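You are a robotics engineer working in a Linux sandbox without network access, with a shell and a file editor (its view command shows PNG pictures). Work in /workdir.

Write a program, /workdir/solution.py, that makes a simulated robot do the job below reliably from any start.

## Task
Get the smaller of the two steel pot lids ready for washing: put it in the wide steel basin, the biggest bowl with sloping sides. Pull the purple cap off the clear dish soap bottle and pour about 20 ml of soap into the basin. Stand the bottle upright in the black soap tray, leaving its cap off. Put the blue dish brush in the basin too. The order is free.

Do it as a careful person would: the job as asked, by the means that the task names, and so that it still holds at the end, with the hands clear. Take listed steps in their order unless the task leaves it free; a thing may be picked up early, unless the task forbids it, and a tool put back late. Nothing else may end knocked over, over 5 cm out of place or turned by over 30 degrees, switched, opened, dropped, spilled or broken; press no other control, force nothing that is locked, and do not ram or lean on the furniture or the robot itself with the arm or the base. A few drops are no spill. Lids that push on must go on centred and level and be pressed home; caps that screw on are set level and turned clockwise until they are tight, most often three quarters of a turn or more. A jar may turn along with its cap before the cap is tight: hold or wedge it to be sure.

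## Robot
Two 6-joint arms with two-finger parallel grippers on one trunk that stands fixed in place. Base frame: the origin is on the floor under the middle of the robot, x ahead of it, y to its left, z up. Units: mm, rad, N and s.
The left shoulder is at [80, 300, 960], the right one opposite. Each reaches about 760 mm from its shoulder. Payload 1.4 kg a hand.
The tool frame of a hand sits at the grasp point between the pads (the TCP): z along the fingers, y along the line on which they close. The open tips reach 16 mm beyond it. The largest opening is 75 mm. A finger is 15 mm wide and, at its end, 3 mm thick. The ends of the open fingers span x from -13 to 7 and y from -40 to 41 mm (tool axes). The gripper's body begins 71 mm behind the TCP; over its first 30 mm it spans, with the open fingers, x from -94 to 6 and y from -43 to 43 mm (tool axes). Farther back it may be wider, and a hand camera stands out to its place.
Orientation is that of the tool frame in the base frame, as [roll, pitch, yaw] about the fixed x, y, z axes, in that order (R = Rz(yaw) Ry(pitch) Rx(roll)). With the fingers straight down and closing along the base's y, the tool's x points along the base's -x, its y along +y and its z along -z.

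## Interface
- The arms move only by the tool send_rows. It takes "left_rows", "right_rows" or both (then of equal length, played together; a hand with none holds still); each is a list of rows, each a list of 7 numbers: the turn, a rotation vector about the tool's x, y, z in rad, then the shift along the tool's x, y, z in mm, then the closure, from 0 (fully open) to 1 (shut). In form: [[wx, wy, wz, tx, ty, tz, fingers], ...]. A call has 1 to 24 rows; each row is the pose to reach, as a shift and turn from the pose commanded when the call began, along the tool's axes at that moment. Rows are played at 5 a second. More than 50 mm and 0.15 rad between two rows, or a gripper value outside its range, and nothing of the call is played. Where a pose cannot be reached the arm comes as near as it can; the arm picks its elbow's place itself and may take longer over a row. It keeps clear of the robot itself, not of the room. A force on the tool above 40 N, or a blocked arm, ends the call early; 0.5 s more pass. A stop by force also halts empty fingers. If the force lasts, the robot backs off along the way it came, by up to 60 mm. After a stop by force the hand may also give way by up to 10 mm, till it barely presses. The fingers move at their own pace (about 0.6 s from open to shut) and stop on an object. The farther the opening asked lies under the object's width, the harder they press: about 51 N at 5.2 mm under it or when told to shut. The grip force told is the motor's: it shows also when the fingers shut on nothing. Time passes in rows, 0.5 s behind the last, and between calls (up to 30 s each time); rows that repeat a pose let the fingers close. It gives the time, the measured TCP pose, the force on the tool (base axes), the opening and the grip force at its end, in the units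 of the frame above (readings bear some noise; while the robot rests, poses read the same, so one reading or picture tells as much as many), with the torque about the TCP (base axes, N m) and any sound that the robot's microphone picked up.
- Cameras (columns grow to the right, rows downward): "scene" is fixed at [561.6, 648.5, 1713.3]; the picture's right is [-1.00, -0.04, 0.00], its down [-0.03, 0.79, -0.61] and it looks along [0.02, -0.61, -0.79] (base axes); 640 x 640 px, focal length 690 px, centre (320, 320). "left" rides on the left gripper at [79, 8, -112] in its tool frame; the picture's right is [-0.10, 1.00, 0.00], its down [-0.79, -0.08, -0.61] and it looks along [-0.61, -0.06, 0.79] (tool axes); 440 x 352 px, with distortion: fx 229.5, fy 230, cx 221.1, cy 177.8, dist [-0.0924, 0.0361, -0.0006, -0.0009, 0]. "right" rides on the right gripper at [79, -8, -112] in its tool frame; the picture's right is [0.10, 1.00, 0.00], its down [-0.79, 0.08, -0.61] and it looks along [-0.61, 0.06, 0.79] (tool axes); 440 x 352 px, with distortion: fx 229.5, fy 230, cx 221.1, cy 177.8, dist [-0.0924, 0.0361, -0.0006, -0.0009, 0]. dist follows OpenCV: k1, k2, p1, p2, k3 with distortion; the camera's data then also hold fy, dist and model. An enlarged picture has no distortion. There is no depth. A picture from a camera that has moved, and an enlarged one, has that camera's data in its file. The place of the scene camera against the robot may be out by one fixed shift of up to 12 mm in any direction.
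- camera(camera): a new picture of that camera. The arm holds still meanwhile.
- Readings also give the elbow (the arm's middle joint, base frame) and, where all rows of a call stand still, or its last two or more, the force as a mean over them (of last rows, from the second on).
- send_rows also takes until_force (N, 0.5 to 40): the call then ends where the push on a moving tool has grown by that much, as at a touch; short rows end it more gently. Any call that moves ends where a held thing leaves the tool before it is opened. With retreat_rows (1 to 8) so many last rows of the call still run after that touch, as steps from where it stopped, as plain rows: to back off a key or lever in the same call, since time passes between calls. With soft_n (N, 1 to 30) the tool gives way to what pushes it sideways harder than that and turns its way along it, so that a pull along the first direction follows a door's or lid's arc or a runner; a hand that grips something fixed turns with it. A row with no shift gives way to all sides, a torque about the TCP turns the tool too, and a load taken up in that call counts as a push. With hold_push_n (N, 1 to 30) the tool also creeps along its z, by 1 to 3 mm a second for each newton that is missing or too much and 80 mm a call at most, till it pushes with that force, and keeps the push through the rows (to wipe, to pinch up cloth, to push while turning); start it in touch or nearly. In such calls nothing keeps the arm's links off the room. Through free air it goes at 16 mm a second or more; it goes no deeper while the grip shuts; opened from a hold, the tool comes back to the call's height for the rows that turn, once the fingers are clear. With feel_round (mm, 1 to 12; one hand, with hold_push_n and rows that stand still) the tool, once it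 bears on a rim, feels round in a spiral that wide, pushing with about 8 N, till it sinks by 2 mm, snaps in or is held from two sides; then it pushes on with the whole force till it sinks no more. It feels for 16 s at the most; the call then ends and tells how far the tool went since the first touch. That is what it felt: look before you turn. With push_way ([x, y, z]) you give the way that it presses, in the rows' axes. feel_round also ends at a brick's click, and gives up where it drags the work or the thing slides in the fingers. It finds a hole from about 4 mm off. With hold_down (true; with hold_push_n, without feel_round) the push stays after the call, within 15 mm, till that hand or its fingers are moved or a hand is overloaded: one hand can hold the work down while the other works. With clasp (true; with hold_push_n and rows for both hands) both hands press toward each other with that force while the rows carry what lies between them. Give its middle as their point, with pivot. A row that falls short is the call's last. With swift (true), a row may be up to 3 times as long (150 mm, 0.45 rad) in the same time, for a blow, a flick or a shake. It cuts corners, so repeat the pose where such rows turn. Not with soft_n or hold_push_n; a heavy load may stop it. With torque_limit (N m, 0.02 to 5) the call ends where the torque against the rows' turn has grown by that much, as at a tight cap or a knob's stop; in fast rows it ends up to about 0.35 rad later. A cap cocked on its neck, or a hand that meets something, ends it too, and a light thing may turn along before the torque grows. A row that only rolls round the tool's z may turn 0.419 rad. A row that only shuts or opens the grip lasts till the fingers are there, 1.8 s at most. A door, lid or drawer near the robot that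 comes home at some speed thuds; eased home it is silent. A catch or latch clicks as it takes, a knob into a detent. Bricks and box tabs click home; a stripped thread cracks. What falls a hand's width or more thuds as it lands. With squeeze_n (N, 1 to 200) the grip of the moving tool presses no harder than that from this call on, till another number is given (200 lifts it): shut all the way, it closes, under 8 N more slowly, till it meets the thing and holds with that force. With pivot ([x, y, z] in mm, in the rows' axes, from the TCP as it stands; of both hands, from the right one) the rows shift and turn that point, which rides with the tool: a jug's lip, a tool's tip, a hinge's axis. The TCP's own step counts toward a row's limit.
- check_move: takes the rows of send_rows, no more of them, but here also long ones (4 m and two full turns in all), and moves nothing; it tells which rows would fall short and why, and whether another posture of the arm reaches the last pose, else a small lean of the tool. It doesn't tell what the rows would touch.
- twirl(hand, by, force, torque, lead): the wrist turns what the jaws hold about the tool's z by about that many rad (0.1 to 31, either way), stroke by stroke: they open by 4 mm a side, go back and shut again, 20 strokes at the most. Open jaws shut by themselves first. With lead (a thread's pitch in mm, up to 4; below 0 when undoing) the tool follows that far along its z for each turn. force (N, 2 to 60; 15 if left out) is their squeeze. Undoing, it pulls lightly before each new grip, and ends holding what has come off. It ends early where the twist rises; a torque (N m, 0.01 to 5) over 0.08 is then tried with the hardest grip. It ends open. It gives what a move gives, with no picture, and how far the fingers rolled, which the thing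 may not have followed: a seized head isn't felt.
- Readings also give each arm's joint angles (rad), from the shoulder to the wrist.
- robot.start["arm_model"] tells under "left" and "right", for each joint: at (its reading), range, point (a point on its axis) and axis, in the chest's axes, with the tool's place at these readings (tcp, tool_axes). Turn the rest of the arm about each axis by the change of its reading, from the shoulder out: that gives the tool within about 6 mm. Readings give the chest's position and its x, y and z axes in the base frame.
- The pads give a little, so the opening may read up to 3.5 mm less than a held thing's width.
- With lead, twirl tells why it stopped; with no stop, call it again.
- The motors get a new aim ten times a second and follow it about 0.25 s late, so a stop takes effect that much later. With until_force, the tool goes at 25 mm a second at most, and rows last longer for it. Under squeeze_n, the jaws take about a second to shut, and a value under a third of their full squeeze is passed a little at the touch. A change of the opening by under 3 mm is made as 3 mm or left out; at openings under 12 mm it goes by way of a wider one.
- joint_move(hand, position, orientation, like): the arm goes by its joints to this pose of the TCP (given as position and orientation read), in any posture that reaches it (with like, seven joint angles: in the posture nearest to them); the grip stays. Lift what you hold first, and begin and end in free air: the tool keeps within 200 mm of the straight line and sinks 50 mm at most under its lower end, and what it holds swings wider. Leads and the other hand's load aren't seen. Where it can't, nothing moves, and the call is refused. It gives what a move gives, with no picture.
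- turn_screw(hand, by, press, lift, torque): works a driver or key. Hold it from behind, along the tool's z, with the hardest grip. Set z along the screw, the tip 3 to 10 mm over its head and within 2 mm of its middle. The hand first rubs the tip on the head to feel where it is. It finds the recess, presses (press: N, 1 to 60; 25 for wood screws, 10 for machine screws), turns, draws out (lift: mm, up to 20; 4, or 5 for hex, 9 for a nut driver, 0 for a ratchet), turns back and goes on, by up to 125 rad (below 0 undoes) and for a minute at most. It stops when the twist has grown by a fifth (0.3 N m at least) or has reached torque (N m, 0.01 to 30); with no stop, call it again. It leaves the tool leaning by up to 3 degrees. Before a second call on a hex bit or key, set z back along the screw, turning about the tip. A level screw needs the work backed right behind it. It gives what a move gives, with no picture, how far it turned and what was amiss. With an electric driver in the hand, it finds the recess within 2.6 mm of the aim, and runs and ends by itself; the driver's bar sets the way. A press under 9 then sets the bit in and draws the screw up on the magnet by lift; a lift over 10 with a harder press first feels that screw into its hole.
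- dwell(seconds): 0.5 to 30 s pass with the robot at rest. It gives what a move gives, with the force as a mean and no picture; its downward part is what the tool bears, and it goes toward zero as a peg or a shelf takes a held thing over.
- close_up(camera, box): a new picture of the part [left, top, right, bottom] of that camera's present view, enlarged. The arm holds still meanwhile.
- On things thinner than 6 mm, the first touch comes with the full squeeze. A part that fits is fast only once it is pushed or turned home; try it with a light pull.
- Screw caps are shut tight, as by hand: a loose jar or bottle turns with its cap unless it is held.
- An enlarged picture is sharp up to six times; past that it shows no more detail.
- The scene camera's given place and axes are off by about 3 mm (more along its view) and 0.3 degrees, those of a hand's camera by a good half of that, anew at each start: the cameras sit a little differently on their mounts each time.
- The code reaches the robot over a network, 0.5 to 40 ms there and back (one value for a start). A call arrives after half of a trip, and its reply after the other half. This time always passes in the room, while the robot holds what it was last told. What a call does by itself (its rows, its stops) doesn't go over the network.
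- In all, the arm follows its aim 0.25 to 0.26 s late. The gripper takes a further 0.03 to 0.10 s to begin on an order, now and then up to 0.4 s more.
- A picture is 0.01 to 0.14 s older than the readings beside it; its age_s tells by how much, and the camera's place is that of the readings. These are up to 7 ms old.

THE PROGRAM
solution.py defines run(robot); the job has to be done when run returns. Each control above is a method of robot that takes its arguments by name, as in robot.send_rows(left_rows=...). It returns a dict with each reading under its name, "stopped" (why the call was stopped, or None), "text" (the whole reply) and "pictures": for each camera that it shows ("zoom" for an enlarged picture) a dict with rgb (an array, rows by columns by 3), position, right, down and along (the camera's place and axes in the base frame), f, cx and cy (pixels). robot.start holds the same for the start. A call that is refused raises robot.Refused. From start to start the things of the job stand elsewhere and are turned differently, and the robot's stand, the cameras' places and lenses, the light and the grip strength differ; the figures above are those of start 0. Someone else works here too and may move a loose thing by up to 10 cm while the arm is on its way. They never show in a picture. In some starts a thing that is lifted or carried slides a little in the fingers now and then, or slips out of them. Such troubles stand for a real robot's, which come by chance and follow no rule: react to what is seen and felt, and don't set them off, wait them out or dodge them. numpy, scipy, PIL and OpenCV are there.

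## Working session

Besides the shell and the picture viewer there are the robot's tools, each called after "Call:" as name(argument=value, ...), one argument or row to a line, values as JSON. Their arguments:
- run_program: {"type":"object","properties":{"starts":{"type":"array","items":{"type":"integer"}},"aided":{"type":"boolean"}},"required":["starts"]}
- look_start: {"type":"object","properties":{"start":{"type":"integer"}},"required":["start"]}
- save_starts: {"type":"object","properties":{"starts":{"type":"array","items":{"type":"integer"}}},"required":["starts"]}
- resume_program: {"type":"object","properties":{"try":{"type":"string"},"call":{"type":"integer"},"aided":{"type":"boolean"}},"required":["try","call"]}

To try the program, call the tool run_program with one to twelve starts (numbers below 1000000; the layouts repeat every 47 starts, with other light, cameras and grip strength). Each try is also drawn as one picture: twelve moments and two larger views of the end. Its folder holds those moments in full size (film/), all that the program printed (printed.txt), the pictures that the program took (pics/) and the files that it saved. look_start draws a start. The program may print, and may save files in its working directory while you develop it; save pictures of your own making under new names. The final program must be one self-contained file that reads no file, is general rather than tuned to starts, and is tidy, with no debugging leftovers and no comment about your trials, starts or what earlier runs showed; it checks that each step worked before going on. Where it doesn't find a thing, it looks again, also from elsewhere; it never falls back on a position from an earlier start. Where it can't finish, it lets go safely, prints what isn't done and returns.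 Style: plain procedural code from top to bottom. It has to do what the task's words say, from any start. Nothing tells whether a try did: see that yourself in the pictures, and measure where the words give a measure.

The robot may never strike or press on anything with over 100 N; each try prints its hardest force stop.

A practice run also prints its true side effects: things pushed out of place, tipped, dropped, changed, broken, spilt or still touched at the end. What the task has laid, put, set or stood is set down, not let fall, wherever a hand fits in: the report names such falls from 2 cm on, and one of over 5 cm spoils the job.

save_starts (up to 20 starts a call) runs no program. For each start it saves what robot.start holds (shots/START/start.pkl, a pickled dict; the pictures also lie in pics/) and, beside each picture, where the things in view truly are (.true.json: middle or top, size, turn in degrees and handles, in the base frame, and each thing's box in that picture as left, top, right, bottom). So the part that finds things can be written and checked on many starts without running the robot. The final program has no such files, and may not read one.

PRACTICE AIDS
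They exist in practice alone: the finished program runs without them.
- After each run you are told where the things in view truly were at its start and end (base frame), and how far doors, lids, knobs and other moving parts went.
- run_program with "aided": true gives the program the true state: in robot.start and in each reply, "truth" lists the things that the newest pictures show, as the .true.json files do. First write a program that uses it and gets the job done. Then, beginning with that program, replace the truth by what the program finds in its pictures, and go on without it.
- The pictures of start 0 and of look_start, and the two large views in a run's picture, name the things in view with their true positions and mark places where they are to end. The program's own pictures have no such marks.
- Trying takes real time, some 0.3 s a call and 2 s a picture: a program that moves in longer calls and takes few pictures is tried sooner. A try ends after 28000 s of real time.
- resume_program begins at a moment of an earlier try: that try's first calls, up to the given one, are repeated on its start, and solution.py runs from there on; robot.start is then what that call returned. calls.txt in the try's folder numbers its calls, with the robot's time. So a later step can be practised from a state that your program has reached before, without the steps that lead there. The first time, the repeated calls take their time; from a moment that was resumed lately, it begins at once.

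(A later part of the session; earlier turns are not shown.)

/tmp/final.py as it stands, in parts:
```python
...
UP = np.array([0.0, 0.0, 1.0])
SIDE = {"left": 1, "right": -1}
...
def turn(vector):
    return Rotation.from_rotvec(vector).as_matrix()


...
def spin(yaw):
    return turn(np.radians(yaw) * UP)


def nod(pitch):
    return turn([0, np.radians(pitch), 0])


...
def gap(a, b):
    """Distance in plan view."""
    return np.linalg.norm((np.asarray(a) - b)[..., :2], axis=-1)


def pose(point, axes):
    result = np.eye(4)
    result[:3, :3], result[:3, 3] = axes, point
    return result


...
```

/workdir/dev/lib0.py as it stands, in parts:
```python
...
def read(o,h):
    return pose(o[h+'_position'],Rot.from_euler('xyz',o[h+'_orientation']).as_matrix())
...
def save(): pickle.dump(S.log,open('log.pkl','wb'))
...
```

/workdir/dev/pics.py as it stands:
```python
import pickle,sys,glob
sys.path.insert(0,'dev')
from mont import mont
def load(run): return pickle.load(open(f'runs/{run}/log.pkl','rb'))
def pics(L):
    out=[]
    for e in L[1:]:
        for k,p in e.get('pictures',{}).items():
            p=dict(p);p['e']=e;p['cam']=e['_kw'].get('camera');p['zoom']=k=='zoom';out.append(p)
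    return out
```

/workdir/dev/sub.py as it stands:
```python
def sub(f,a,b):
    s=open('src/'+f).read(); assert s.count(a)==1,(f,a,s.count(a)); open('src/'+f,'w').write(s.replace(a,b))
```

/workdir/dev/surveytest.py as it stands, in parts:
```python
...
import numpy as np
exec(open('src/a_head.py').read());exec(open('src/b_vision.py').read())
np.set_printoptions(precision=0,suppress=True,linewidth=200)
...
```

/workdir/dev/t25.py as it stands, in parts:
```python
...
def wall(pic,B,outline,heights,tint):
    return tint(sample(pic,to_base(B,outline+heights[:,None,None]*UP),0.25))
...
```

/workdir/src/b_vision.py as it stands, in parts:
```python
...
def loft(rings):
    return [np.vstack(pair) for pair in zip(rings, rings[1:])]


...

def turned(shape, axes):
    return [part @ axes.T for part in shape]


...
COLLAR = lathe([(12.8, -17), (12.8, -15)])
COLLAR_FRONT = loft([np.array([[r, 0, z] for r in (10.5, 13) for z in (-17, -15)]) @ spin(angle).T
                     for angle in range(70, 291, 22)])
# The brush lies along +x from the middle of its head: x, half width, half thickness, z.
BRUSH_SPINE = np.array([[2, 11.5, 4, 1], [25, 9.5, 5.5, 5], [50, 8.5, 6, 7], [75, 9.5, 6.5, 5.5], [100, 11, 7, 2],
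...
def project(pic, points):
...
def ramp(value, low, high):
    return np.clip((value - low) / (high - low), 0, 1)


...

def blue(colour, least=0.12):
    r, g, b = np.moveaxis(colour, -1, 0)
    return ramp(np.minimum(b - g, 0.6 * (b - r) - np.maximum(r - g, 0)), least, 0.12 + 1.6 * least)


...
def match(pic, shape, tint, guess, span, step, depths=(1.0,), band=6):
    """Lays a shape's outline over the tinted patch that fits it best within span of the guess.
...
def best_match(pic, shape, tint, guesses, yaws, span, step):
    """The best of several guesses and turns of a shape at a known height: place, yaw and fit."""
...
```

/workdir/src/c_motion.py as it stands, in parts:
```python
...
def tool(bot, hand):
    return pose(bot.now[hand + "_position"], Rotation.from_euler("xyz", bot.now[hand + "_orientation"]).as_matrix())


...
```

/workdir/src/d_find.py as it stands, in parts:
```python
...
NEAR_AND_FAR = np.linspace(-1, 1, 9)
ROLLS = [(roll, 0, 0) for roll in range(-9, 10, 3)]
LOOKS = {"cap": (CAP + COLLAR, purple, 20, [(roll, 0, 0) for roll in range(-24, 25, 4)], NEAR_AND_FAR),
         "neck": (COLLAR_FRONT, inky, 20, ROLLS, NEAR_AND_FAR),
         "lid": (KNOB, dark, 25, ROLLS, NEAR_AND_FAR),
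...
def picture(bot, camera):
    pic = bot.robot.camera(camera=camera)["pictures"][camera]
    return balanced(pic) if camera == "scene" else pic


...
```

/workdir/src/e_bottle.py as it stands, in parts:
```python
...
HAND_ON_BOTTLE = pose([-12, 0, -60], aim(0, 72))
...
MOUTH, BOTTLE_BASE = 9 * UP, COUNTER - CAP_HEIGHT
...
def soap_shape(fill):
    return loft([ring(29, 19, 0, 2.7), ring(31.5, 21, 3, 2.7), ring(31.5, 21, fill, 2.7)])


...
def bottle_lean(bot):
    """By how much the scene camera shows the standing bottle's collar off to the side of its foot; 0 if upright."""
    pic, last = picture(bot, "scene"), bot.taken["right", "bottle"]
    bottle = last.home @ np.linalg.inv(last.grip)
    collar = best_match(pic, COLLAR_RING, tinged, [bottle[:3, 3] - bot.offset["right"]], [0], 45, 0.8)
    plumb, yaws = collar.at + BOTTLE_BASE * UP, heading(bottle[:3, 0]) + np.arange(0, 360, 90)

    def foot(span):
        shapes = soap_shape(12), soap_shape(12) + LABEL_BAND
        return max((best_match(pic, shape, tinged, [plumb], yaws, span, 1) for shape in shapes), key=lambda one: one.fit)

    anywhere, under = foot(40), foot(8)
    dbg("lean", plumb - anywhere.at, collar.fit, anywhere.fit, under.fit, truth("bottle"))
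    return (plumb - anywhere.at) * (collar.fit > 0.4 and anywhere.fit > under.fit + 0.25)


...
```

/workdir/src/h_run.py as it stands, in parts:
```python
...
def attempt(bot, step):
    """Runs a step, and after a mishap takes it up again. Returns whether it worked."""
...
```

```bash
cd /workdir && cat src/f_lid.py src/g_brush.py src/h_run.py; cat dev/mk.sh dev/final.sh dev/sub.py dev/lean1.py dev/x2.py; cat dev/debug.py
```

```text
# ---------------------------------------------------------------- the lid

KNOB_IN_HAND = np.array([-8, 0, -1.5])
FINGERTIP, GROOVE, WRIST = np.array([6, 0, 14.5]), np.array([-70, 0, -38]), np.array([-44, 0, -240])
FLATTEST = 58  # with the fingers any flatter on the knob, the hand's camera would touch the counter


def lid_in_basin(basin):
    """The knob's pose in the basin: a little short of the middle, so that the hand's camera stays outside the rim."""
    ahead = spin(bearing("left", basin))
    return pose(np.r_[basin[:2], FLOOR_HEIGHT + 62] - ahead @ [10, 0, 0], ahead @ nod(7))


def facing(knob, basin, room=70):
    """The knob's pose, turned to a heading on which the left hand comes to it with so much room beside the basin."""
    passing = heading(knob - basin) - np.degrees(np.arcsin(min((RIM_RADIUS + room) / gap(knob, basin), 1)))
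    return pose(knob, spin(min(bearing("left", knob), passing)))


def drag_lid(bot, knob):
    """Draws a far lid nearer by the groove round its dome, with the hand rolled to keep its camera off the counter."""
    tips = holding(GROOVE, aim(0, 45, 52), FINGERTIP)
    open_to(bot, "left", 0)
    knob = home_in(bot, "left", "lid", knob, raised(tips, 30), (50, 15))
    touch = reachable("left", knob @ tips, 4)
    dbg("drag tilt", tilt_of(touch), heading(knob[:3, 0]))
    if tilt_of(touch) > 66:
        raise Trouble("the lid is beyond the left arm's reach")
    reach(bot, "left", reachable("left", raised(touch, 18), 2), 6, 12)
    pressed = lower(bot, "left", touch[2, 3] - 35)
    dbg("touch", tilt_of(tool(bot, "left")), tool(bot, "left")[:3, 3] - touch[:3, 3], truth("lid", bot))
    on_dome = np.clip(tool(bot, "left")[2, 3] - touch[2, 3] - 6, 0, 12)
    shift(bot, "left", -max(34 - pressed + on_dome / 2, 0) * UP - on_dome * knob[:3, 0], 4)
    dbg("press", tilt_of(tool(bot, "left")), tool(bot, "left")[:3, 3] - touch[:3, 3], truth("lid", bot))
    here = tool(bot, "left")  # bowing the wrist keeps the fingertip down
    move(bot, "left", holding(to_base(here, WRIST), turn(np.radians(8) * knob[:3, 1]) @ here[:3, :3], WRIST), 5)
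    shift(bot, "left", (700 - knob[0, 3]) * knob[:3, 0], 5)
    dbg("drag", tilt_of(tool(bot, "left")), tool(bot, "left")[:3, 3] - touch[:3, 3], truth("lid", bot))
    shift(bot, "left", 100 * UP + 20 * knob[:3, 0], 15)
    park(bot, "left")


def knob_shade(bot):
    """How light it is between the left hand's pads, where the knob's dark head should be."""
    knob = held(bot, "left")
    y, z = np.meshgrid(np.arange(-8, 9), np.arange(-4, 1))
    return sample(close_up(bot, "left", knob[:3, 3], 45), to_base(knob, np.dstack([0 * y, y, z])), 1).mean()


def take_lid(bot, basin):
    """Grips the lid by its knob with the left hand, and lifts it."""
    for _ in range(4):
        open_to(bot, "left", 75)
        seen = find(bot, "lid")
        lookout = pose([min(750 - seen.at[0], -35), 0, -25], aim(0, 45))
        knob = home_in(bot, "left", "lid", facing(seen.at, basin), lookout, (160,))
        knob = facing(knob[:3, 3], basin)
        if slack("left", knob @ holding(np.zeros(3), aim(0, FLATTEST - 4), KNOB_IN_HAND)) > 3:
            break
        drag_lid(bot, facing(knob[:3, 3], basin, 88))
    else:
        raise Trouble("the lid does not come nearer")
    tilt = min(max(tilt_of(reachable("left", knob @ holding(np.zeros(3), aim(0, 45), KNOB_IN_HAND))) + 3,
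                   tilt_of(reachable("left", lid_in_basin(basin) @ pose(np.zeros(3), aim(0, 47)))) + 6), FLATTEST)
    grip = holding(np.zeros(3), aim(0, tilt), KNOB_IN_HAND)
    before, knob = knob, home_in(bot, "left", "lid", knob, grip, (110, 70))
    if gap(knob[:3, 3], before[:3, 3]) > 35:
        raise Trouble("the lid has been moved")
    knob = home_in(bot, "left", "lid", knob, grip, (30, 0))
    reach(bot, "left", reachable("left", knob @ grip, 3), 2.5, 12)
    load, apart = grasp(bot, "left", "lid", knob, 33, 43), (knob[:3, 3] - basin) * [1, 1, 0]
    bot.offset["left"] = np.clip(knob[:3, 3] - seen.at, -12, 12) * (seen.in_scene and gap(knob[:3, 3], seen.at) < 30)
    under_rim = max(RIM_RADIUS + LID_RADIUS + 20 - np.linalg.norm(apart), 0)
    load.home[:3, 3] += under_rim * unit(apart)
    shade = knob_shade(bot)
    lift(bot, "left", -30 * knob[:3, 0], 125)
    if knob_shade(bot) > shade + 0.7:
        put_back(bot, "left")
        raise Trouble("the lid has slid down to the fingertips")


def lay_in_basin(bot, basin, laid, above):
    """Sets down what the left hand holds at the pose that laid gives for the basin's place."""
    load = bot.loads["left"]
    for _ in range(3):
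        thing = laid(basin)
        level = spin(heading(thing[:3, 0]))
        reach(bot, "left", bringing(bot, "left", thing[:3, 3] + bot.offset["left"] + [-10, 0, 110], level), 7, 25)
        before, basin = basin, check_basin(bot, basin)
        if gap(before, basin) < 8:
            break
    load.home = pose(thing[:3, 3] + bot.offset["left"], thing[:3, :3]) @ load.grip
    set_down(bot, "left", load.home, above)


def lid_is_in(bot, basin):
    """Whether the scene camera shows the lid's knob in the middle of the basin."""
    knob = np.r_[basin[:2], FLOOR_HEIGHT + 52]
    fit = match(close_up(bot, "scene", knob, 150), KNOB, dark, knob, 30, 1.2, band=4)[1]
    dbg("lid in", fit, truth("lid"))
    return fit > 0.45


def lid_to_basin(bot):
    basin = find(bot, "basin").at
    if not holds(bot, "left", "lid"):
        if ("left", "lid") in bot.taken and lid_is_in(bot, basin):
            return
        take_lid(bot, basin)
    lay_in_basin(bot, basin, lid_in_basin, 18)
    if not lid_is_in(bot, find(bot, "basin").at):
        raise Trouble("the lid is not to be seen in the basin")


# ---------------------------------------------------------------- the brush

BRUSH_IN_HAND = np.array([-8, 0, -4])
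BRUSH_PITCH = 25


def brush_in_basin(basin):
    """The head lies on the far side of the lid, and the handle passes the knob and rests on the near rim."""
    yaw = bearing("left", basin)
    return pose(np.r_[basin[:2], FLOOR_HEIGHT + 34] + spin(yaw) @ [43, 28, 0], spin(yaw + 180) @ nod(-BRUSH_PITCH))


def take_brush(bot, seen):
    """Grips the brush by its neck with the right hand, and lifts it."""
    brush = pose(seen.at, spin(seen.yaw))
    tilt = tilt_of(reachable("right", brush @ pose(GRIP_ON_NECK, aim(0, 43)))) + 2
    open_to(bot, "right", 62)
    grip = holding(GRIP_ON_NECK, aim(0, tilt), BRUSH_IN_HAND)
    brush = home_in(bot, "right", "brush", brush, grip, (130, 75, 35))
    reach(bot, "right", reachable("right", brush @ grip, 3), 3, 12)
    grasp(bot, "right", "brush", brush, 10, 28)
    lift(bot, "right", np.array([-45, -15, 0]), 145)


def pass_brush(bot, basin):
    """The left hand takes the brush over by its handle, so that the head points away from it."""
    over_rim = to_base(raised(brush_in_basin(basin), 28), GRIP_ON_HANDLE)
    tilt = tilt_of(reachable("left", pose(over_rim, aim(bearing("left", basin), 35)))) + BRUSH_PITCH
    grip = holding(np.zeros(3), aim(180, min(tilt, 64)), BRUSH_IN_HAND)
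    for place, yaw in (([470, -140, 1015], 45), ([430, -105, 995], 85), ([430, -105, 945], 90)):
        move(bot, "right", bringing(bot, "right", place, spin(yaw)), 25)
    open_to(bot, "left", 65)
    handle = held(bot, "right") @ pose(GRIP_ON_HANDLE, np.eye(3))
    handle = home_in(bot, "left", "handle", handle, raised(grip, 15), (110, 65))
    move(bot, "left", backed(handle @ grip, 30), 15)
    reach(bot, "left", handle @ grip, 3, 12)
    load = grasp(bot, "left", "brush", handle @ pose(-GRIP_ON_HANDLE, np.eye(3)), 19, 28)
    load.home = brush_in_basin(basin) @ load.grip
    open_to(bot, "right", 70)
    park(bot, "right")
    shift(bot, "left", 65 * UP, 20)


def brush_is_in(bot, basin):
    """Whether the scene camera shows the brush leaning in the basin."""
    pic, laid = picture(bot, "scene"), brush_in_basin(basin)
    return any(match(pic, turned(BRUSH, spin(yaw) @ laid[:3, :3]), blue, laid[:3, 3], 50, 2)[1] > 0.6
               for yaw in range(-40, 41, 5))


def brush_to_basin(bot):
    basin = find(bot, "basin").at
    if not bot.loads:
        if ("left", "brush") in bot.taken and brush_is_in(bot, basin):
            return
        seen = find(bot, "brush")
        if gap(seen.at, basin) < RIM_RADIUS:
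            return
        take_brush(bot, seen)
    if "right" in bot.loads:
        pass_brush(bot, basin)
    lay_in_basin(bot, basin, brush_in_basin, 28)
    if not brush_is_in(bot, find(bot, "basin").at):
        raise Trouble("the brush is not to be seen in the basin")


# ---------------------------------------------------------------- the job

def attempt(bot, step):
    """Runs a step, and after a mishap takes it up again. Returns whether it worked."""
    for bot.mishaps in range(6):
        try:
            if bot.mishaps:
                recover(bot)
            step(bot)
            return True
        except (Trouble, bot.robot.Refused) as trouble:
            print("Mishap:", trouble)
            dbg("TROUBLE", step.__name__, trouble)
    return False


def let_go(bot):
    recover(bot)
    for hand in list(bot.loads):
        put_back(bot, hand)
    for hand in SIDE:
        park(bot, hand)


def run(robot):
    bot = SimpleNamespace(robot=robot, now=robot.start, closure={hand: 0.0 for hand in SIDE}, loads={}, taken={},
                          offset={hand: np.zeros(3) for hand in SIDE},
                          soap=SimpleNamespace(marks=np.full(2, np.nan), roll=90, gave=0, expected=0, poured=0))
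    bot.first = {hand: tool(bot, hand) for hand in SIDE}
    attempt(bot, let_go)
    uncapped = attempt(bot, pull_cap) and attempt(bot, put_cap_down)
    poured = uncapped and attempt(bot, pour)
    stood = uncapped and attempt(bot, stand_bottle)
    upright = stood and attempt(bot, straighten_bottle)
    attempt(bot, let_go)
    lid = attempt(bot, lid_to_basin)
    attempt(bot, let_go)
    brush = stood and attempt(bot, brush_to_basin)  # the bottle stood in the way to the brush
    attempt(bot, let_go)
    for task, done in (("take the cap off and set it down", uncapped), ("pour 20 ml of soap into the basin", poured),
                       ("stand the bottle upright in the tray", upright), ("put the lid in the basin", lid),
                       ("put the brush in the basin", brush)):
        if not done:
            print("Not done:", task)
#!/bin/sh
# development build with the recorder; extra files may override run()
cd /workdir; cat src/[a-h]_*.py "$@" dev/debug.py > solution.py; python3 -m py_compile solution.py
#!/bin/sh
# the clean build: no recorder, no dbg lines
cd /workdir; cat src/[a-h]_*.py | grep -v '^ *dbg(' > ${1:-solution.py}; python3 -m py_compile ${1:-solution.py}
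def sub(f,a,b):
    s=open('src/'+f).read(); assert s.count(a)==1,(f,a,s.count(a)); open('src/'+f,'w').write(s.replace(a,b))
import sys,glob,re; sys.path.insert(0,'dev')
from pics import *
import numpy as np
from multiprocessing import Pool
for f in ('a_head','b_vision'): exec(open(f'src/{f}.py').read())
cv2.setNumThreads(1)
O=pickle.load(open('/tmp/lean.pkl','rb'))
RING = loft([np.array([[r, 0, z] for r in (10.5, 13) for z in (-1, 1)]) @ spin(angle).T for angle in range(0, 361, 20)])
def soap(fill): return loft([ring(29, 19, 0, 2.7), ring(31.5, 21, 3, 2.7), ring(31.5, 21, fill, 2.7)])
BAND=[np.array([[x,y,z] for x,y in ((-27,14),(-15,20),(15,20),(27,14)) for z in (10,41)],float)]
def one(a):
    (d,p,b),(lo,hi)=a; pic=balanced(p); c=np.array(b['centre']); rng=np.random.default_rng(len(d)+int(c[0])); guess=np.r_[c[:2]+rng.normal(0,8,2),863]
    tint=lambda c: ramp((c[...,0]+c[...,2])/2-c[...,1],lo,hi)
    neck=best_match(pic,RING,tint,[guess+139*UP],[0],45,0.8); out=[]
    under=neck.at-139*UP
    foot,near=(max((best_match(pic,s,tint,[under],[35,215],span,1) for s in (soap(12),soap(12)+BAND)),key=lambda f:f.fit) for span in (40,8))
    return d,b['tilt'],gap(neck.at,c),neck.fit,gap(foot.at,under),foot.fit,near.fit
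np.set_printoptions(suppress=True)
for lim in ((0.05,0.22),(0,0.25),(-0.1,0.25),(-0.05,0.35)):
    with Pool(2) as P: R=P.map(one,[(o,lim) for o in O])
    A=np.array([r[2:] for r in R]); print(lim,np.percentile(A,[0,50,90],axis=0).round(2).tolist())
    for r in R:
        if r[1]>2 or r[4]>14 or r[6]<0.36: print('   ',r[0],r[1],np.round(r[2:],2))


def run(robot):
    import time
    bot = SimpleNamespace(robot=robot, now=robot.start, closure={hand: 0.0 for hand in SIDE}, loads={}, taken={}, mishaps=0,
                          offset={hand: np.zeros(3) for hand in SIDE})
    bot.first = {hand: tool(bot, hand) for hand in SIDE}
    knob = np.array([780, 374, 908.])
    def err(pic):
        at, fit = match(pic, KNOB, dark, knob, 100, 1.2, 1 + 0.2 * NEAR_AND_FAR, 4)
        eye = pic["position"]
        el = lambda q: np.degrees(np.arctan2(q[2] - eye[2], np.hypot(*(q - eye)[:2])))
        return el(knob) - el(at)
    for x, z, tilt, pace in [(670, 1019, 48, 44), (656, 954, 47, 44), (684, 1030, 52, 12)]:
        move(bot, "left", reachable("left", pose([x, 367, z], aim(6, tilt)), 3), pace)
        t0 = bot.now["time_s"]; got = []
        for k in range(12):
            r = robot.camera(camera="left"); got.append((r.get("time_s", 0), r["pictures"]["left"])); time.sleep(0.15)
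        print((x, z), " ".join("%.1f:%.0f(%.0f)" % (t - t0, err(p), p["position"][2]) for t, p in got))


# ---- development only: records every call
import pickle, traceback, time as _time
np.set_printoptions(precision=1, suppress=True, linewidth=200)
LOG = []
class Spy:
    def __init__(s, robot):
        s.r = robot; s.start = robot.start; s.Refused = robot.Refused; s.n = 0; s.now = robot.start
        if len(s.start.get('pictures', {})) < 3:
            s.start = dict(s.start); s.start.update({k: v for k, v in robot.dwell(seconds=0.5).items() if k != 'pictures'})
            s.start['pictures'] = {c: robot.camera(camera=c)['pictures'][c] for c in ('scene', 'left', 'right')}
            s.now = s.start
        LOG.append(dict(s.start, _call='start', _n=0))
    def __getattr__(s, name):
        def call(**kw):
            o = getattr(s.r, name)(**kw); s.n += 1
            if 'left_position' in o: s.now = o
            e = {k: v for k, v in s.now.items() if k not in ('pictures', 'text', 'truth')}
            e.update(o); e.update(_call=name, _kw=kw, _n=s.n, _from=[f.name for f in traceback.extract_stack()[:-1]][-5:])
            LOG.append(e)
            if o.get('stopped'): print('  [%d] STOP %s' % (s.n, o['stopped']))
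            return o
        return call
_out = open("dbg.txt", "w")
def dbg(*a): print("[%d]" % (len(LOG) - 1), *[round(float(x), 2) if isinstance(x, (float, np.floating)) else (x["centre"], x.get("yaw"), x.get("tilt")) if isinstance(x, dict) else np.round(x, 2) if isinstance(x, tuple) else x for x in a], file=_out, flush=True)
def truth(name, bot=None):
    name = {"lid": "small steel lid", "bottle": "dish soap bottle", "brush": "dish brush", "cap": "bottle cap", "basin": "steel basin"}.get(name, name)
    if bot is not None and 'truth' in LOG[0]: bot.robot.camera(camera="scene")
    for e in LOG[::-1]:
        for t in e.get('truth', []):
            if t['name'] == name: return t
_run = run
def run(robot):
    try: _run(Spy(robot))
    except Exception: print("FAILED", [f.name for f in traceback.extract_tb(__import__("sys").exc_info()[2])][2:], repr(__import__("sys").exc_info()[1]), traceback.extract_tb(__import__("sys").exc_info()[2])[-1].line)
    finally: pickle.dump(LOG, open('log.pkl', 'wb'))
```

```bash
cd /workdir && cat > /tmp/ed.py <<'EOF'
import sys; sys.path.insert(0,'dev')
from sub import sub
sub('b_vision.py','''def turned(shape, axes):''','''def collar_arc(angles):
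    return loft([np.array([[r, 0, z] for r in (10.5, 13) for z in (-17, -15)]) @ spin(angle).T for angle in angles])


def turned(shape, axes):''')
sub('b_vision.py','''COLLAR_FRONT = loft([np.array([[r, 0, z] for r in (10.5, 13) for z in (-17, -15)]) @ spin(angle).T
                     for angle in range(70, 291, 22)])
''','''COLLAR_FRONT, COLLAR_RING = collar_arc(range(70, 291, 22)), collar_arc(range(0, 361, 20))
LABEL_BAND = [np.array([[x, y, z] for x, y in ((-27, 14), (-15, 20), (15, 20), (27, 14)) for z in (10, 41)], float)]
''')
sub('b_vision.py','''def blue(colour, least=0.12):''','''def tinged(colour):
    """Purple, taking in the pale film of soap on a clear wall."""
    return ramp((colour[..., 0] + colour[..., 2]) / 2 - colour[..., 1], 0, 0.25)


def blue(colour, least=0.12):''')
sub('d_find.py','''"neck": (COLLAR_FRONT, inky, 20, ROLLS, NEAR_AND_FAR),''','''"neck": (COLLAR_FRONT, inky, 20, [(roll, 0, 0) for roll in range(-16, 17, 4)], NEAR_AND_FAR),''')
sub('e_bottle.py','''        shapes = soap_shape(12), soap_shape(12) + LABEL_BAND
        return max((best_match(pic, shape, tinged, [plumb], yaws, span, 1) for shape in shapes), key=lambda one: one.fit)
''','''        tries = [best_match(pic, soap_shape(12) + label, tinged, [plumb], yaws, span, 1) for label in ([], LABEL_BAND)]
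        return max(tries, key=lambda found: found.fit)
''')
EOF
python3 /tmp/ed.py; dev/final.sh /tmp/fin.py; awk 'length>120' /tmp/fin.py; python3 -m pyflakes /tmp/fin.py 2>&1 | head
cat > dev/lean2.py <<'EOF'
import sys,glob,re; sys.path.insert(0,'dev')
from pics import *
import numpy as np
from multiprocessing import Pool
exec(open('/tmp/fin.py').read().replace("    return (plumb - anywhere.at) * (collar.fit","    bot.d=(gap(plumb,anywhere.at),collar.fit,anywhere.fit,under.fit)\n    return (plumb - anywhere.at) * (collar.fit"))
cv2.setNumThreads(1)
O=pickle.load(open('/tmp/lean.pkl','rb'))
def one(o):
    d,p,b=o; c=np.array(b['centre']); rng=np.random.default_rng(len(d)+int(c[0]))
    bot=SimpleNamespace(robot=SimpleNamespace(camera=lambda camera:{'pictures':{'scene':p}}),offset={'right':np.zeros(3)},
      taken={('right','bottle'):SimpleNamespace(home=pose(np.r_[c[:2]+rng.normal(0,8,2),1018],spin(35)),grip=np.eye(4))})
    l=bottle_lean(bot)
    return d,b['tilt'],l,bot.d
np.set_printoptions(suppress=True,precision=2)
with Pool(2) as P: R=P.map(one,O)
print(len(R), np.percentile([r[3] for r in R],[0,10,50,90,100],axis=0))
for r in R:
    if r[1]>2 or r[2].any() or r[3][2]-r[3][3]>0.12: print(r[0],r[1],r[2],np.array(r[3]))
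EOF
time python3 dev/lean2.py
```

```text
python3.13: No module named pyflakes
71 [[ 0.49  0.44  0.35  0.22]
 [ 1.46  0.66  0.48  0.48]
 [ 6.01  0.74  0.65  0.64]
 [10.74  0.79  0.73  0.72]
 [27.89  0.83  0.82  0.82]]
045_start21 5 [-0.  0. -0.] [14.6   0.67  0.59  0.59]
065_start146 14 [-21.23  18.08   0.  ] [27.89  0.6   0.79  0.22]
real	0m11.311s
user	0m19.745s
sys	0m1.004s
```

```bash
cd /workdir && sed -n 95,125p runs/065_start146/calls.txt | cut -c1-150; grep -n "offset\|tray\|down\|sight neck\|grasp" runs/065_start146/dbg.txt | head -20
```

```text
95 177.0 s close_up
96 179.4 s send_rows
97 179.4 s camera
98 185.0 s send_rows
99 185.1 s camera
100 188.4 s send_rows
101 189.1 s send_rows
102 190.3 s send_rows
103 191.0 s send_rows
104 192.2 s send_rows
105 193.3 s send_rows
106 194.4 s send_rows
107 195.6 s send_rows
108 196.7 s send_rows
109 197.9 s send_rows
110 198.6 s send_rows
111 198.6 s camera
112 200.2 s send_rows
113 201.7 s send_rows
114 201.8 s close_up
115 203.9 s send_rows
116 206.1 s send_rows
117 206.8 s send_rows
118 207.6 s send_rows
119 207.6 s camera
120 209.3 s send_rows
121 209.3 s camera
122 211.6 s send_rows
123 211.6 s close_up
124 214.4 s send_rows
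125 217.5 s send_rows
10:[27] grasp bottle 41.2
11:[28] offset [ 13.5 -17.2  13.5] 0.88
14:[44] grasp bottle 25.7
19:[61] down cap ([625.0, 496.0, 873.0], -5.0, 1)
34:[97] find tray [ 604.3 -270.7  863. ] 0.0 0.69
35:[99] tray again [ 0.1 -0.3  0. ] 0.0 0.63
37:[111] down bottle ([619.0, -296.0, 947.0], -147.0, 9)
38:[114] sight neck [ 609.2 -266.3 1025. ] [-11.4  21.7  -2.8] [-9.  0.  0.] 0.81
57:[169] grasp lid 39.3
60:[185] down lid ([685.0, 111.0, 898.0], -7.0, 2)
70:[213] grasp brush 15.2
74:[229] grasp brush 23.4
78:[247] down brush ([680.0, 159.0, 945.0], -13.0, 16)
```

```bash
cd /workdir && cat > /tmp/q.py <<'EOF'
import pickle,numpy as np
exec(open('/tmp/fin.py').read())
L=pickle.load(open('runs/065_start146/log.pkl','rb'))
np.set_printoptions(precision=1,suppress=True)
for n in (27,102,110,112,116,117,118):
    e=L[n]; print(n,e['_call'],e['_from'],e['right_position'],e['right_orientation'],e['right_gripper_width'])
EOF
python3 /tmp/q.py
cat > dev/x3.py <<'EOF'


def run(robot):
    bot = SimpleNamespace(robot=robot, now=robot.start, closure={hand: 0.0 for hand in SIDE}, loads={}, taken={},
                          offset={hand: np.zeros(3) for hand in SIDE}, mishaps=0,
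                          soap=SimpleNamespace(marks=np.full(2, np.nan), roll=90, gave=0, expected=0, poured=0))
    bot.first = {hand: tool(bot, hand) for hand in SIDE}
    bot.offset["right"] = np.array([13.5, -17.2, 13.5])
    goal = pose(np.array([604.3, -270.7, 863]) + bot.offset["right"] - BOTTLE_BASE * UP, spin(35)) @ HAND_ON_BOTTLE
    bot.taken["right", "bottle"] = SimpleNamespace(home=goal, grip=HAND_ON_BOTTLE)
    print(attempt(bot, straighten_bottle))
    attempt(bot, let_go)
    picture(bot, "scene")
EOF
dev/mk.sh dev/x3.py
```

```text
27 send_rows ['pull_cap', 'take_capped_bottle', 'grip_bottle', 'grasp', 'play'] [647.4, -67.6, 967.9] [2.932, 1.248, 2.945] 41.2
102 send_rows ['attempt', 'stand_bottle', 'reach', 'move', 'play'] [609.9, -293.6, 997.0] [-3.123, 1.258, -2.506] 40.9
110 send_rows ['attempt', 'stand_bottle', 'shift', 'move', 'play'] [614.4, -294.7, 966.8] [-3.007, 1.283, -2.396] 40.9
112 send_rows ['run', 'attempt', 'stand_bottle', 'open_to', 'play'] [612.4, -294.5, 964.0] [-3.049, 1.273, -2.435] 74.9
116 send_rows ['attempt', 'stand_bottle', 'park', 'move', 'play'] [344.8, -320.9, 1037.2] [-3.138, 0.723, -3.134] 74.9
117 send_rows ['attempt', 'let_go', 'park', 'move', 'play'] [344.8, -320.8, 1037.2] [-3.14, 0.723, -3.134] 74.9
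118 send_rows ['attempt', 'let_go', 'park', 'move', 'play'] [344.4, -319.4, 1033.1] [-3.138, 0.71, 3.141] 74.9
```

Call:
resume_program(
  try="065_start146",
  call=116,
  aided=true,
)

```text
start 146: the program ran to its end; ended at 239 s after 32 calls; force stops 0; side effects: dish soap tipped; picture: runs/066_start146/film.png
truly, at the start (base frame, mm): small steel lid middle [729.0, 377.0, 887.0], turned 17.0 degrees; steel basin middle [690.0, 110.0, 905.0], turned -180.0 degrees; dish soap bottle middle [650.0, -70.0, 942.0], turned 180.0 degrees; black soap tray top [670.0, -270.0, 863.0], turned 180.0 degrees; dish brush middle [670.0, -130.0, 880.0], turned -180.0 degrees; soap tray middle [675.0, -269.0, 877.0], turned 180.0 degrees; scouring pad middle [696.0, -279.0, 870.0]; bottle cap middle [650.0, -70.0, 1015.0], turned 180.0 degrees; kitchen scale tare button middle [614.0, 675.0, 879.0], slid to -0.0 (shut 0.0, open 2.0)
truly, at the end (base frame, mm): small steel lid middle [729.0, 377.0, 887.0], turned 17.0 degrees; steel basin middle [690.0, 110.0, 905.0], turned 180.0 degrees; dish soap bottle middle [597.0, -211.0, 909.0], turned -155.0 degrees; black soap tray top [670.0, -270.0, 863.0], turned 180.0 degrees; dish brush middle [670.0, -130.0, 880.0], turned -180.0 degrees; soap tray middle [675.0, -269.0, 877.0], turned 180.0 degrees; bottle cap middle [627.0, 496.0, 872.0], turned -5.0 degrees; scouring pad middle [699.0, -272.0, 870.0]
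truly, parts that move: kitchen scale tare button slides from 0 (shut) to 2 (open) mm: -0 at the start, -0 to -0 on the way, -0 at the end; top drawer slides from 0 (shut) to 515 (open) mm: -0 at the start, -0 to -0 on the way, -0 at the end; second drawer slides from 0 (shut) to 515 (open) mm: 0 at the start, 0 to 0 on the way, 0 at the end; kettle switch turns from 0 (shut) to 14 (open) degrees: 0 at the start, 0 to 0 on the way, 0 at the end; right low cupboard door turns from 0 (shut) to 108 (open) degrees: 0 at the start, 0 to 0 on the way, 0 at the end
Mishap: the bottle is not between the fingers
True
```

```bash
cd /workdir && cat runs/066_start146/dbg.txt; cat > /tmp/q.py <<'EOF'
import sys; sys.path.insert(0,'dev')
import pickle,numpy as np,cv2
from PIL import Image
L=pickle.load(open('runs/066_start146/log.pkl','rb'))
np.set_printoptions(precision=1,suppress=True)
ims=[]
for e in L:
    t=[x for x in e.get('truth',[]) if x['name']=='dish soap bottle']
    print(e['_n'],e['_call'],e.get('_from',[])[-3:],e['right_position'],e['right_gripper_width'],(t[0]['centre'],t[0].get('tilt')) if t else '')
    if e['_call'] in('close_up','camera'):
        for k,p in e['pictures'].items():
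            im=p['rgb']
            if k=='scene':
                exec(open('/tmp/fin.py').read()); c=project(p,[620,-270,930]).astype(int); im=im[max(c[1]-90,0):c[1]+90,max(c[0]-110,0):c[0]+110]
            ims.append(cv2.resize(im,(440,352)))
while len(ims)%3: ims.append(ims[0]*0)
Image.fromarray(np.vstack([np.hstack(ims[i:i+3]) for i in range(0,len(ims),3)])).save('view/a.png')
EOF
python3 /tmp/q.py
```

```text
[1] lean [-21.6  18.2   0. ] 0.63 0.78 0.25 ([617.0, -279.0, 947.0], -149.0, 14)
[2] find basin [686. 122. 951.] 0 0.73
[5] sight neck [ 646.8 -231.8 1034.4] [29.  56.1  2.9] [-16.   0.   0.] 0.85
[7] sight neck [ 620.1 -247.4 1028.3] [-26.8 -15.6  -6.1] [-16.   0.   0.] 0.82
[9] sight neck [ 619.7 -255.8 1029.3] [-0.4 -8.4  1. ] [-12.  -0.  -0.] 0.83
[12] sight neck [ 607.8 -259.7 1024.2] [-11.9  -3.9  -5.1] [-16.   0.   0.] 0.8
[15] sight neck [ 592.4 -278.3 1016. ] [-15.4 -18.7  -8.1] [-12.  -0.  -0.] 0.73
[17] sight neck [ 585.5 -285.  1011.9] [-7.  -6.7 -4.1] [-16.   0.   0.] 0.71
[21] grasp bottle 0.0
[21] TROUBLE straighten_bottle the bottle is not between the fingers
[25] lean [-22.8  20.3   0. ] 0.5 0.46 0.25 ([597.0, -211.0, 909.0], -155.0, 71)
0 start [] [345.0, -320.8, 1037.2] 74.9 ([617.0, -279.0, 947.0], 14)
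1 camera ['straighten_bottle', 'bottle_lean', 'picture'] [345.0, -320.8, 1037.2] 74.9 ([617.0, -279.0, 947.0], 14)
2 camera ['keep_open_bottle', 'find', 'picture'] [345.0, -320.8, 1037.2] 74.9 ([617.0, -279.0, 947.0], 14)
3 send_rows ['keep_open_bottle', 'open_to', 'play'] [344.9, -320.7, 1037.1] 74.9 ([617.0, -279.0, 947.0], 14)
4 send_rows ['reach', 'move', 'play'] [535.5, -338.0, 993.6] 74.9 ([617.0, -279.0, 947.0], 14)
5 close_up ['home_in', 'sight', 'close_up'] [535.5, -338.0, 993.6] 74.9 ([617.0, -279.0, 947.0], 14)
6 send_rows ['reach', 'move', 'play'] [576.9, -295.8, 1005.4] 74.9 ([617.0, -279.0, 947.0], 14)
7 close_up ['home_in', 'sight', 'close_up'] [576.9, -295.8, 1005.4] 74.9 ([617.0, -279.0, 947.0], 14)
8 send_rows ['reach', 'move', 'play'] [553.4, -306.6, 989.2] 74.9 ([617.0, -279.0, 947.0], 14)
9 close_up ['home_in', 'sight', 'close_up'] [553.4, -306.6, 989.2] 74.9 ([617.0, -279.0, 947.0], 14)
10 send_rows ['reach', 'move', 'play'] [581.4, -296.3, 991.0] 74.9 ([617.0, -279.0, 947.0], 14)
11 send_rows ['reach', 'move', 'play'] [584.4, -293.2, 980.5] 74.9 ([617.0, -279.0, 947.0], 14)
12 close_up ['home_in', 'sight', 'close_up'] [584.4, -293.2, 980.5] 74.9 ([617.0, -279.0, 947.0], 14)
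13 send_rows ['reach', 'move', 'play'] [576.5, -297.0, 971.8] 74.9 ([617.0, -279.0, 947.0], 14)
14 send_rows ['reach', 'move', 'play'] [574.8, -298.3, 980.1] 74.9 ([617.0, -279.0, 947.0], 14)
15 close_up ['home_in', 'sight', 'close_up'] [574.8, -298.3, 980.1] 74.9 ([617.0, -279.0, 947.0], 14)
16 send_rows ['reach', 'move', 'play'] [558.3, -315.9, 971.0] 74.9 ([617.0, -279.0, 947.0], 14)
17 close_up ['home_in', 'sight', 'close_up'] [558.3, -315.9, 971.0] 74.9 ([617.0, -279.0, 947.0], 14)
18 send_rows ['reach', 'move', 'play'] [578.7, -304.6, 956.3] 74.9 ([617.0, -279.0, 947.0], 14)
19 send_rows ['reach', 'move', 'play'] [585.2, -306.1, 954.1] 74.9 ([617.0, -279.0, 947.0], 14)
20 send_rows ['grip_bottle', 'grasp', 'play'] [587.3, -306.4, 955.9] 0.0 ([597.0, -211.0, 909.0], 71)
21 send_rows ['grip_bottle', 'grasp', 'play'] [587.3, -306.4, 955.9] 0.0 ([597.0, -211.0, 909.0], 71)
22 send_rows ['recover', 'open_to', 'play'] [587.4, -306.4, 956.0] 30.0 ([597.0, -211.0, 909.0], 71)
23 send_rows ['reach', 'move', 'play'] [568.4, -316.7, 1029.6] 30.0 ([597.0, -211.0, 909.0], 71)
24 send_rows ['park', 'move', 'play'] [345.9, -322.3, 1031.2] 30.0 ([597.0, -211.0, 909.0], 71)
25 camera ['straighten_bottle', 'bottle_lean', 'picture'] [345.9, -322.3, 1031.2] 30.0 ([597.0, -211.0, 909.0], 71)
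26 send_rows ['park', 'move', 'play'] [345.8, -322.1, 1031.5] 30.0 ([597.0, -211.0, 909.0], 71)
27 send_rows ['park', 'move', 'play'] [343.6, -320.2, 1030.8] 30.0 ([597.0, -211.0, 909.0], 71)
28 camera ['run', 'run', 'picture'] [343.6, -320.2, 1030.8] 30.0 ([597.0, -211.0, 909.0], 71)
```

View /workdir/view/a.png

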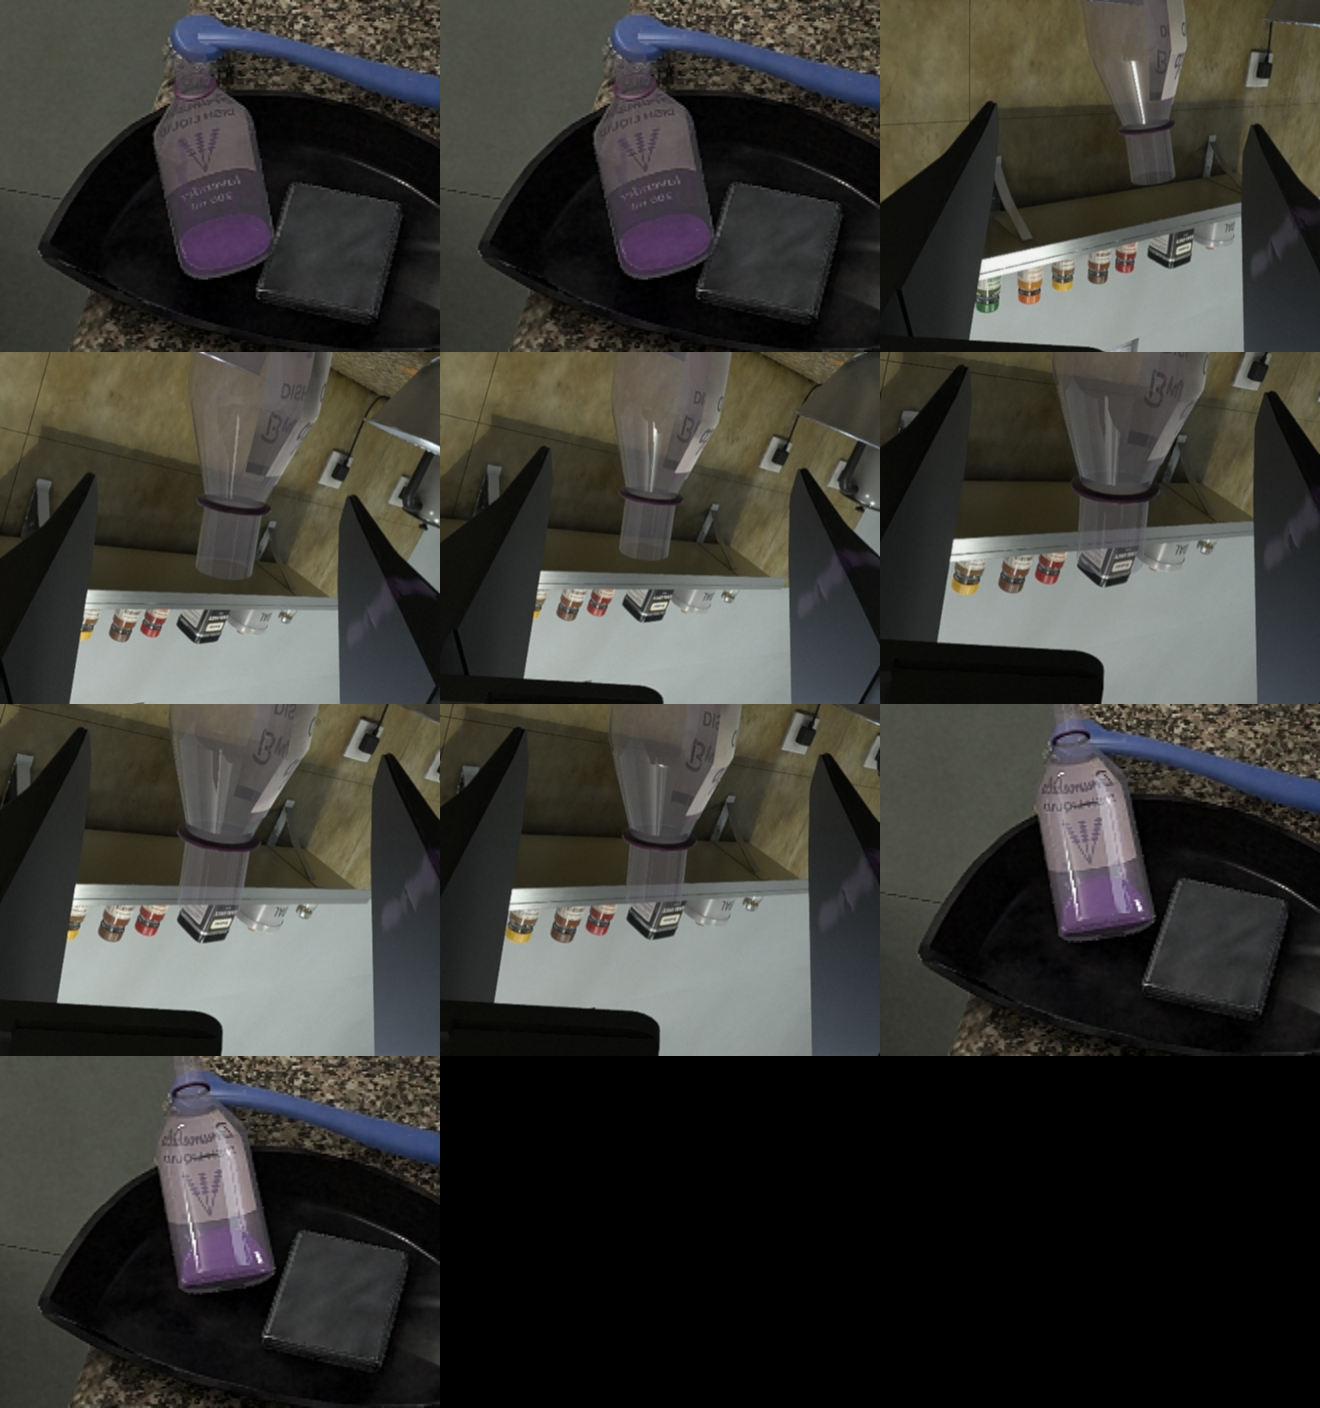

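```bash
cd /workdir && cat > /tmp/q.py <<'EOF'
import sys; sys.path.insert(0,'dev')
import pickle,numpy as np,cv2
from PIL import Image
exec(open('/tmp/fin.py').read())
L=pickle.load(open('runs/066_start146/log.pkl','rb'))
np.set_printoptions(precision=2,suppress=True,linewidth=200)
ims=[]
est={5:[646.8,-231.8,1034.4],7:[620.1,-247.4,1028.3],9:[619.7,-255.8,1029.3],12:[607.8,-259.7,1024.2],15:[592.4,-278.3,1016.],17:[585.5,-285.,1011.9]}
for n,g in est.items():
    p=L[n]['pictures']['zoom']; g=np.array(g); d=np.linalg.norm(g-p['position'])
    print(n,round(d),p['position'])
    for pitch in (-12,0,12):
        ax=spin(35)@turn(np.radians([-14,0,0]))@nod(pitch)
        print('  ',pitch,np.array([match(p,turned(COLLAR_FRONT,ax),inky,p['position']+k*(g-p['position']),6,0.45,band=5)[1] for k in (0.9,1,1.1,1.2,1.3)]))
    im=p['rgb'].copy(); c=project(p,g-16*UP).astype(int)
    im=cv2.resize(im,None,fx=3,fy=3,interpolation=cv2.INTER_CUBIC)
    ax=spin(35)@turn(np.radians([-14,0,0]))
    for part in turned(COLLAR_FRONT,ax):
        cv2.polylines(im,[cv2.convexHull((3*project(p,part+g)+1).astype(np.int32))],True,(0,255,0),1)
    ims.append(im[3*c[1]-150:3*c[1]+150,3*c[0]-220:3*c[0]+220])
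Image.fromarray(np.vstack([np.hstack(ims[i:i+3]) for i in range(0,len(ims),3)])).save('view/a.png')
EOF
python3 /tmp/q.py
```

```text
5 296 [ 431.  -418.6  955.3]
   -12 [0.85 0.88 0.88 0.87 0.86]
   0 [0.88 0.84 0.81 0.79 0.76]
   12 [0.65 0.64 0.63 0.61 0.52]
7 206 [ 480.8 -385.9  967.1]
   -12 [0.86 0.92 0.93 0.93 0.92]
   0 [0.81 0.82 0.79 0.76 0.74]
   12 [0.63 0.6  0.58 0.57 0.51]
9 229 [ 456.  -397.1  953.4]
   -12 [0.88 0.93 0.94 0.92 0.9 ]
   0 [0.8  0.83 0.8  0.77 0.75]
   12 [0.64 0.62 0.6  0.54 0.5 ]
12 190 [ 486.4 -381.7  942.6]
   -12 [0.75 0.88 0.91 0.88 0.85]
   0 [0.77 0.79 0.73 0.68 0.65]
   12 [0.71 0.6  0.58 0.57 0.47]
15 175 [ 478.  -388.3  942.5]
   -12 [0.72 0.75 0.84 0.9  0.92]
   0 [0.73 0.74 0.77 0.77 0.72]
   12 [0.65 0.65 0.62 0.57 0.49]
17 190 [ 460.8 -404.8  932.9]
   -12 [0.61 0.67 0.78 0.88 0.91]
   0 [0.7  0.73 0.75 0.77 0.74]
   12 [0.64 0.66 0.63 0.57 0.55]
```

View /workdir/view/a.png

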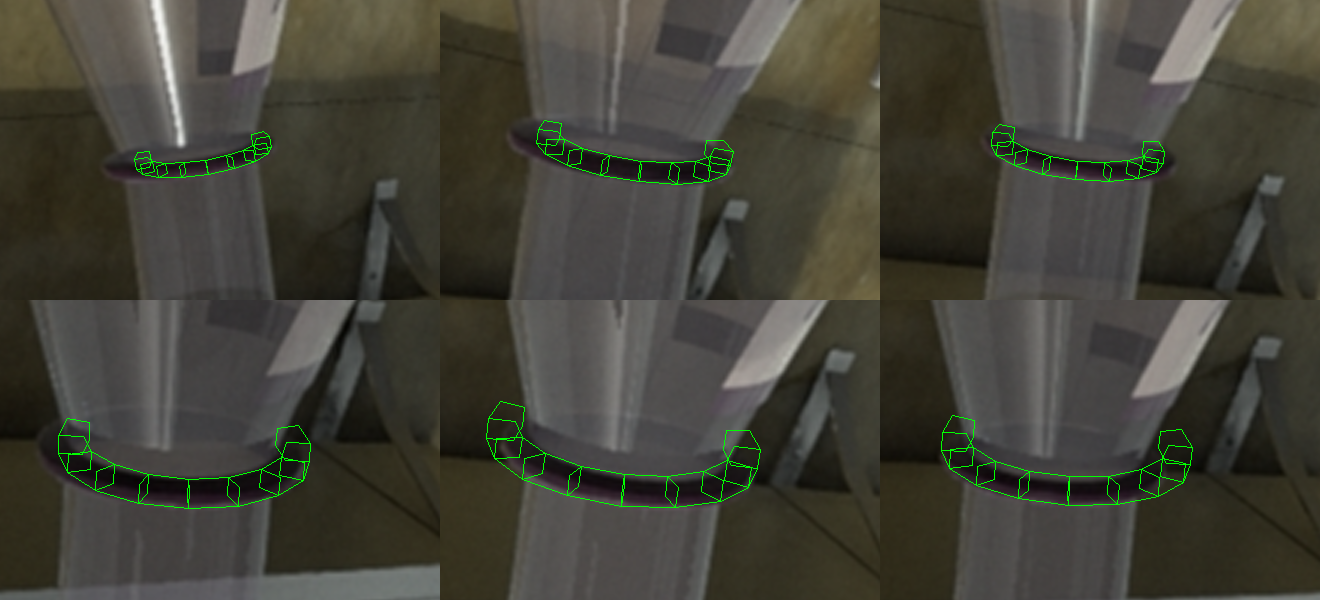

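```bash
cd /workdir && grep -h "sight neck" runs/06[015]_*/dbg.txt | awk '{print}' | sed 's/.*sight neck//' | head -50; grep -l "grasp bottle" runs/0[3-6]*/dbg.txt | while read f; do n=$(grep -c "sight neck" $f); [ $n -gt 1 ] && echo $f $n; done
```

```text
 [ 615.  -266.7 1030.1] [ 6.1  5.4 -2.3] [-3.  0. -0.] 0.89
 [ 569.2 -225.4 1052.3] [11.9 10.2 -6.4] [0. 0. 0.] 0.88
 [ 629.1 -246.5 1025.2] [ 9.4 -5.7  0.2] [ 3.  0. -0.] 0.86
 [ 572.  -268.2 1022.5] [12.6  6.4 -1.6] [0. 0. 0.] 0.89
 [ 617.8 -285.6 1038.5] [3.6 3.6 5.3] [0. 0. 0.] 0.85
 [ 575.9 -307.4 1020.1] [  8.6 -10.9  -5. ] [ 3.  0. -0.] 0.89
 [ 665.  -277.8 1029.5] [ 3.2  2.1 -1.1] [0. 0. 0.] 0.86
 [ 619.7 -281.8 1017. ] [-2.5  0.2  1.4] [0. 0. 0.] 0.88
 [ 575.9 -325.  1015.4] [0.9 2.5 0.3] [0. 0. 0.] 0.86
 [ 623.9 -286.3 1021. ] [ 8.3  0.8 -0.7] [0. 0. 0.] 0.87
 [ 612.2 -283.8 1019.6] [ 5.9  3.4 -1.8] [ 3.  0. -0.] 0.89
 [ 621.2 -244.2 1023. ] [ 6.  -6.4  0. ] [ 3. -0. -0.] 0.86
 [ 609.6 -321.6 1031.9] [ 2.7  9.8 -0.2] [0. 0. 0.] 0.87
 [ 623.9 -273.8 1029.4] [8.6 5.7 2. ] [0. 0. 0.] 0.84
 [ 666.  -307.3 1007.7] [ -5.  -16.9 -11.8] [-3. -0. -0.] 0.81
 [ 654.8 -292.4 1006.7] [22.1 -9.9  8.6] [0. 0. 0.] 0.84
 [ 675.5 -267.9 1030.8] [11.8  9.9  3.4] [0. 0. 0.] 0.87
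 [ 546.8 -290.1 1036.2] [-6.9 -0.9 -1.8] [-3.  0. -0.] 0.86
 [ 612.2 -323.2 1034.4] [ 8.5 15.4 -3.1] [-3.  0. -0.] 0.83
 [ 620.6 -237.2 1020.6] [ 1.9 -2.2 -9.6] [0. 0. 0.] 0.87
 [ 627.9 -327.6 1022. ] [5.  3.5 3.2] [0. 0. 0.] 0.88
 [ 618.4 -274.7 1027.5] [ 6.8  2.8 -1.2] [0. 0. 0.] 0.86
 [ 622.2 -233.9 1029.1] [ 5.6  0.6 -2.1] [0. 0. 0.] 0.86
 [ 782.2 -259.2 1039.3] [19.3 34.2 -6.4] [-3.  0. -0.] 0.91
 [ 618.  -277.4 1028.3] [ 6.7  3.2 -1. ] [0. 0. 0.] 0.82
 [ 619.8 -281.3 1031.2] [ 4.7  1.8 -0.2] [-3. -0.  0.] 0.84
 [ 561.4 -274.7 1022.7] [-3.5  3.7 -6.1] [-3.  0.  0.] 0.88
 [ 619.5 -314.8 1013.3] [ 6.8  8.7 -4.7] [-3. -0. -0.] 0.89
 [ 566.  -352.6 1034.7] [16.1 -9.3 -4.1] [ 3. -0. -0.] 0.87
 [ 634.8 -280.2 1016.1] [5.9 4.9 2.2] [0. 0. 0.] 0.87
 [ 682.5 -299.1 1012.1] [  8.2 -11.7  -0.8] [ 6. -0. -0.] 0.86
 [ 680.2 -288.5 1031.6] [12.1  6.2  4.1] [0. 0. 0.] 0.87
 [ 609.2 -266.3 1025. ] [-11.4  21.7  -2.8] [-9.  0.  0.] 0.81
 [ 564.  -287.6 1031.5] [ 1.7  5.  -6.8] [-3.  0. -0.] 0.85
 [ 609.9 -230.5 1036.7] [ 3.7  8.8 -2.7] [-3. -0. -0.] 0.9
 [ 615.2 -283.3 1007. ] [-11.1 -12.5  -7.1] [-3. -0.  0.] 0.8
runs/043_start14/dbg.txt 5
runs/043_start58/dbg.txt 6
runs/044_start25/dbg.txt 3
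runs/066_start146/dbg.txt 6
```

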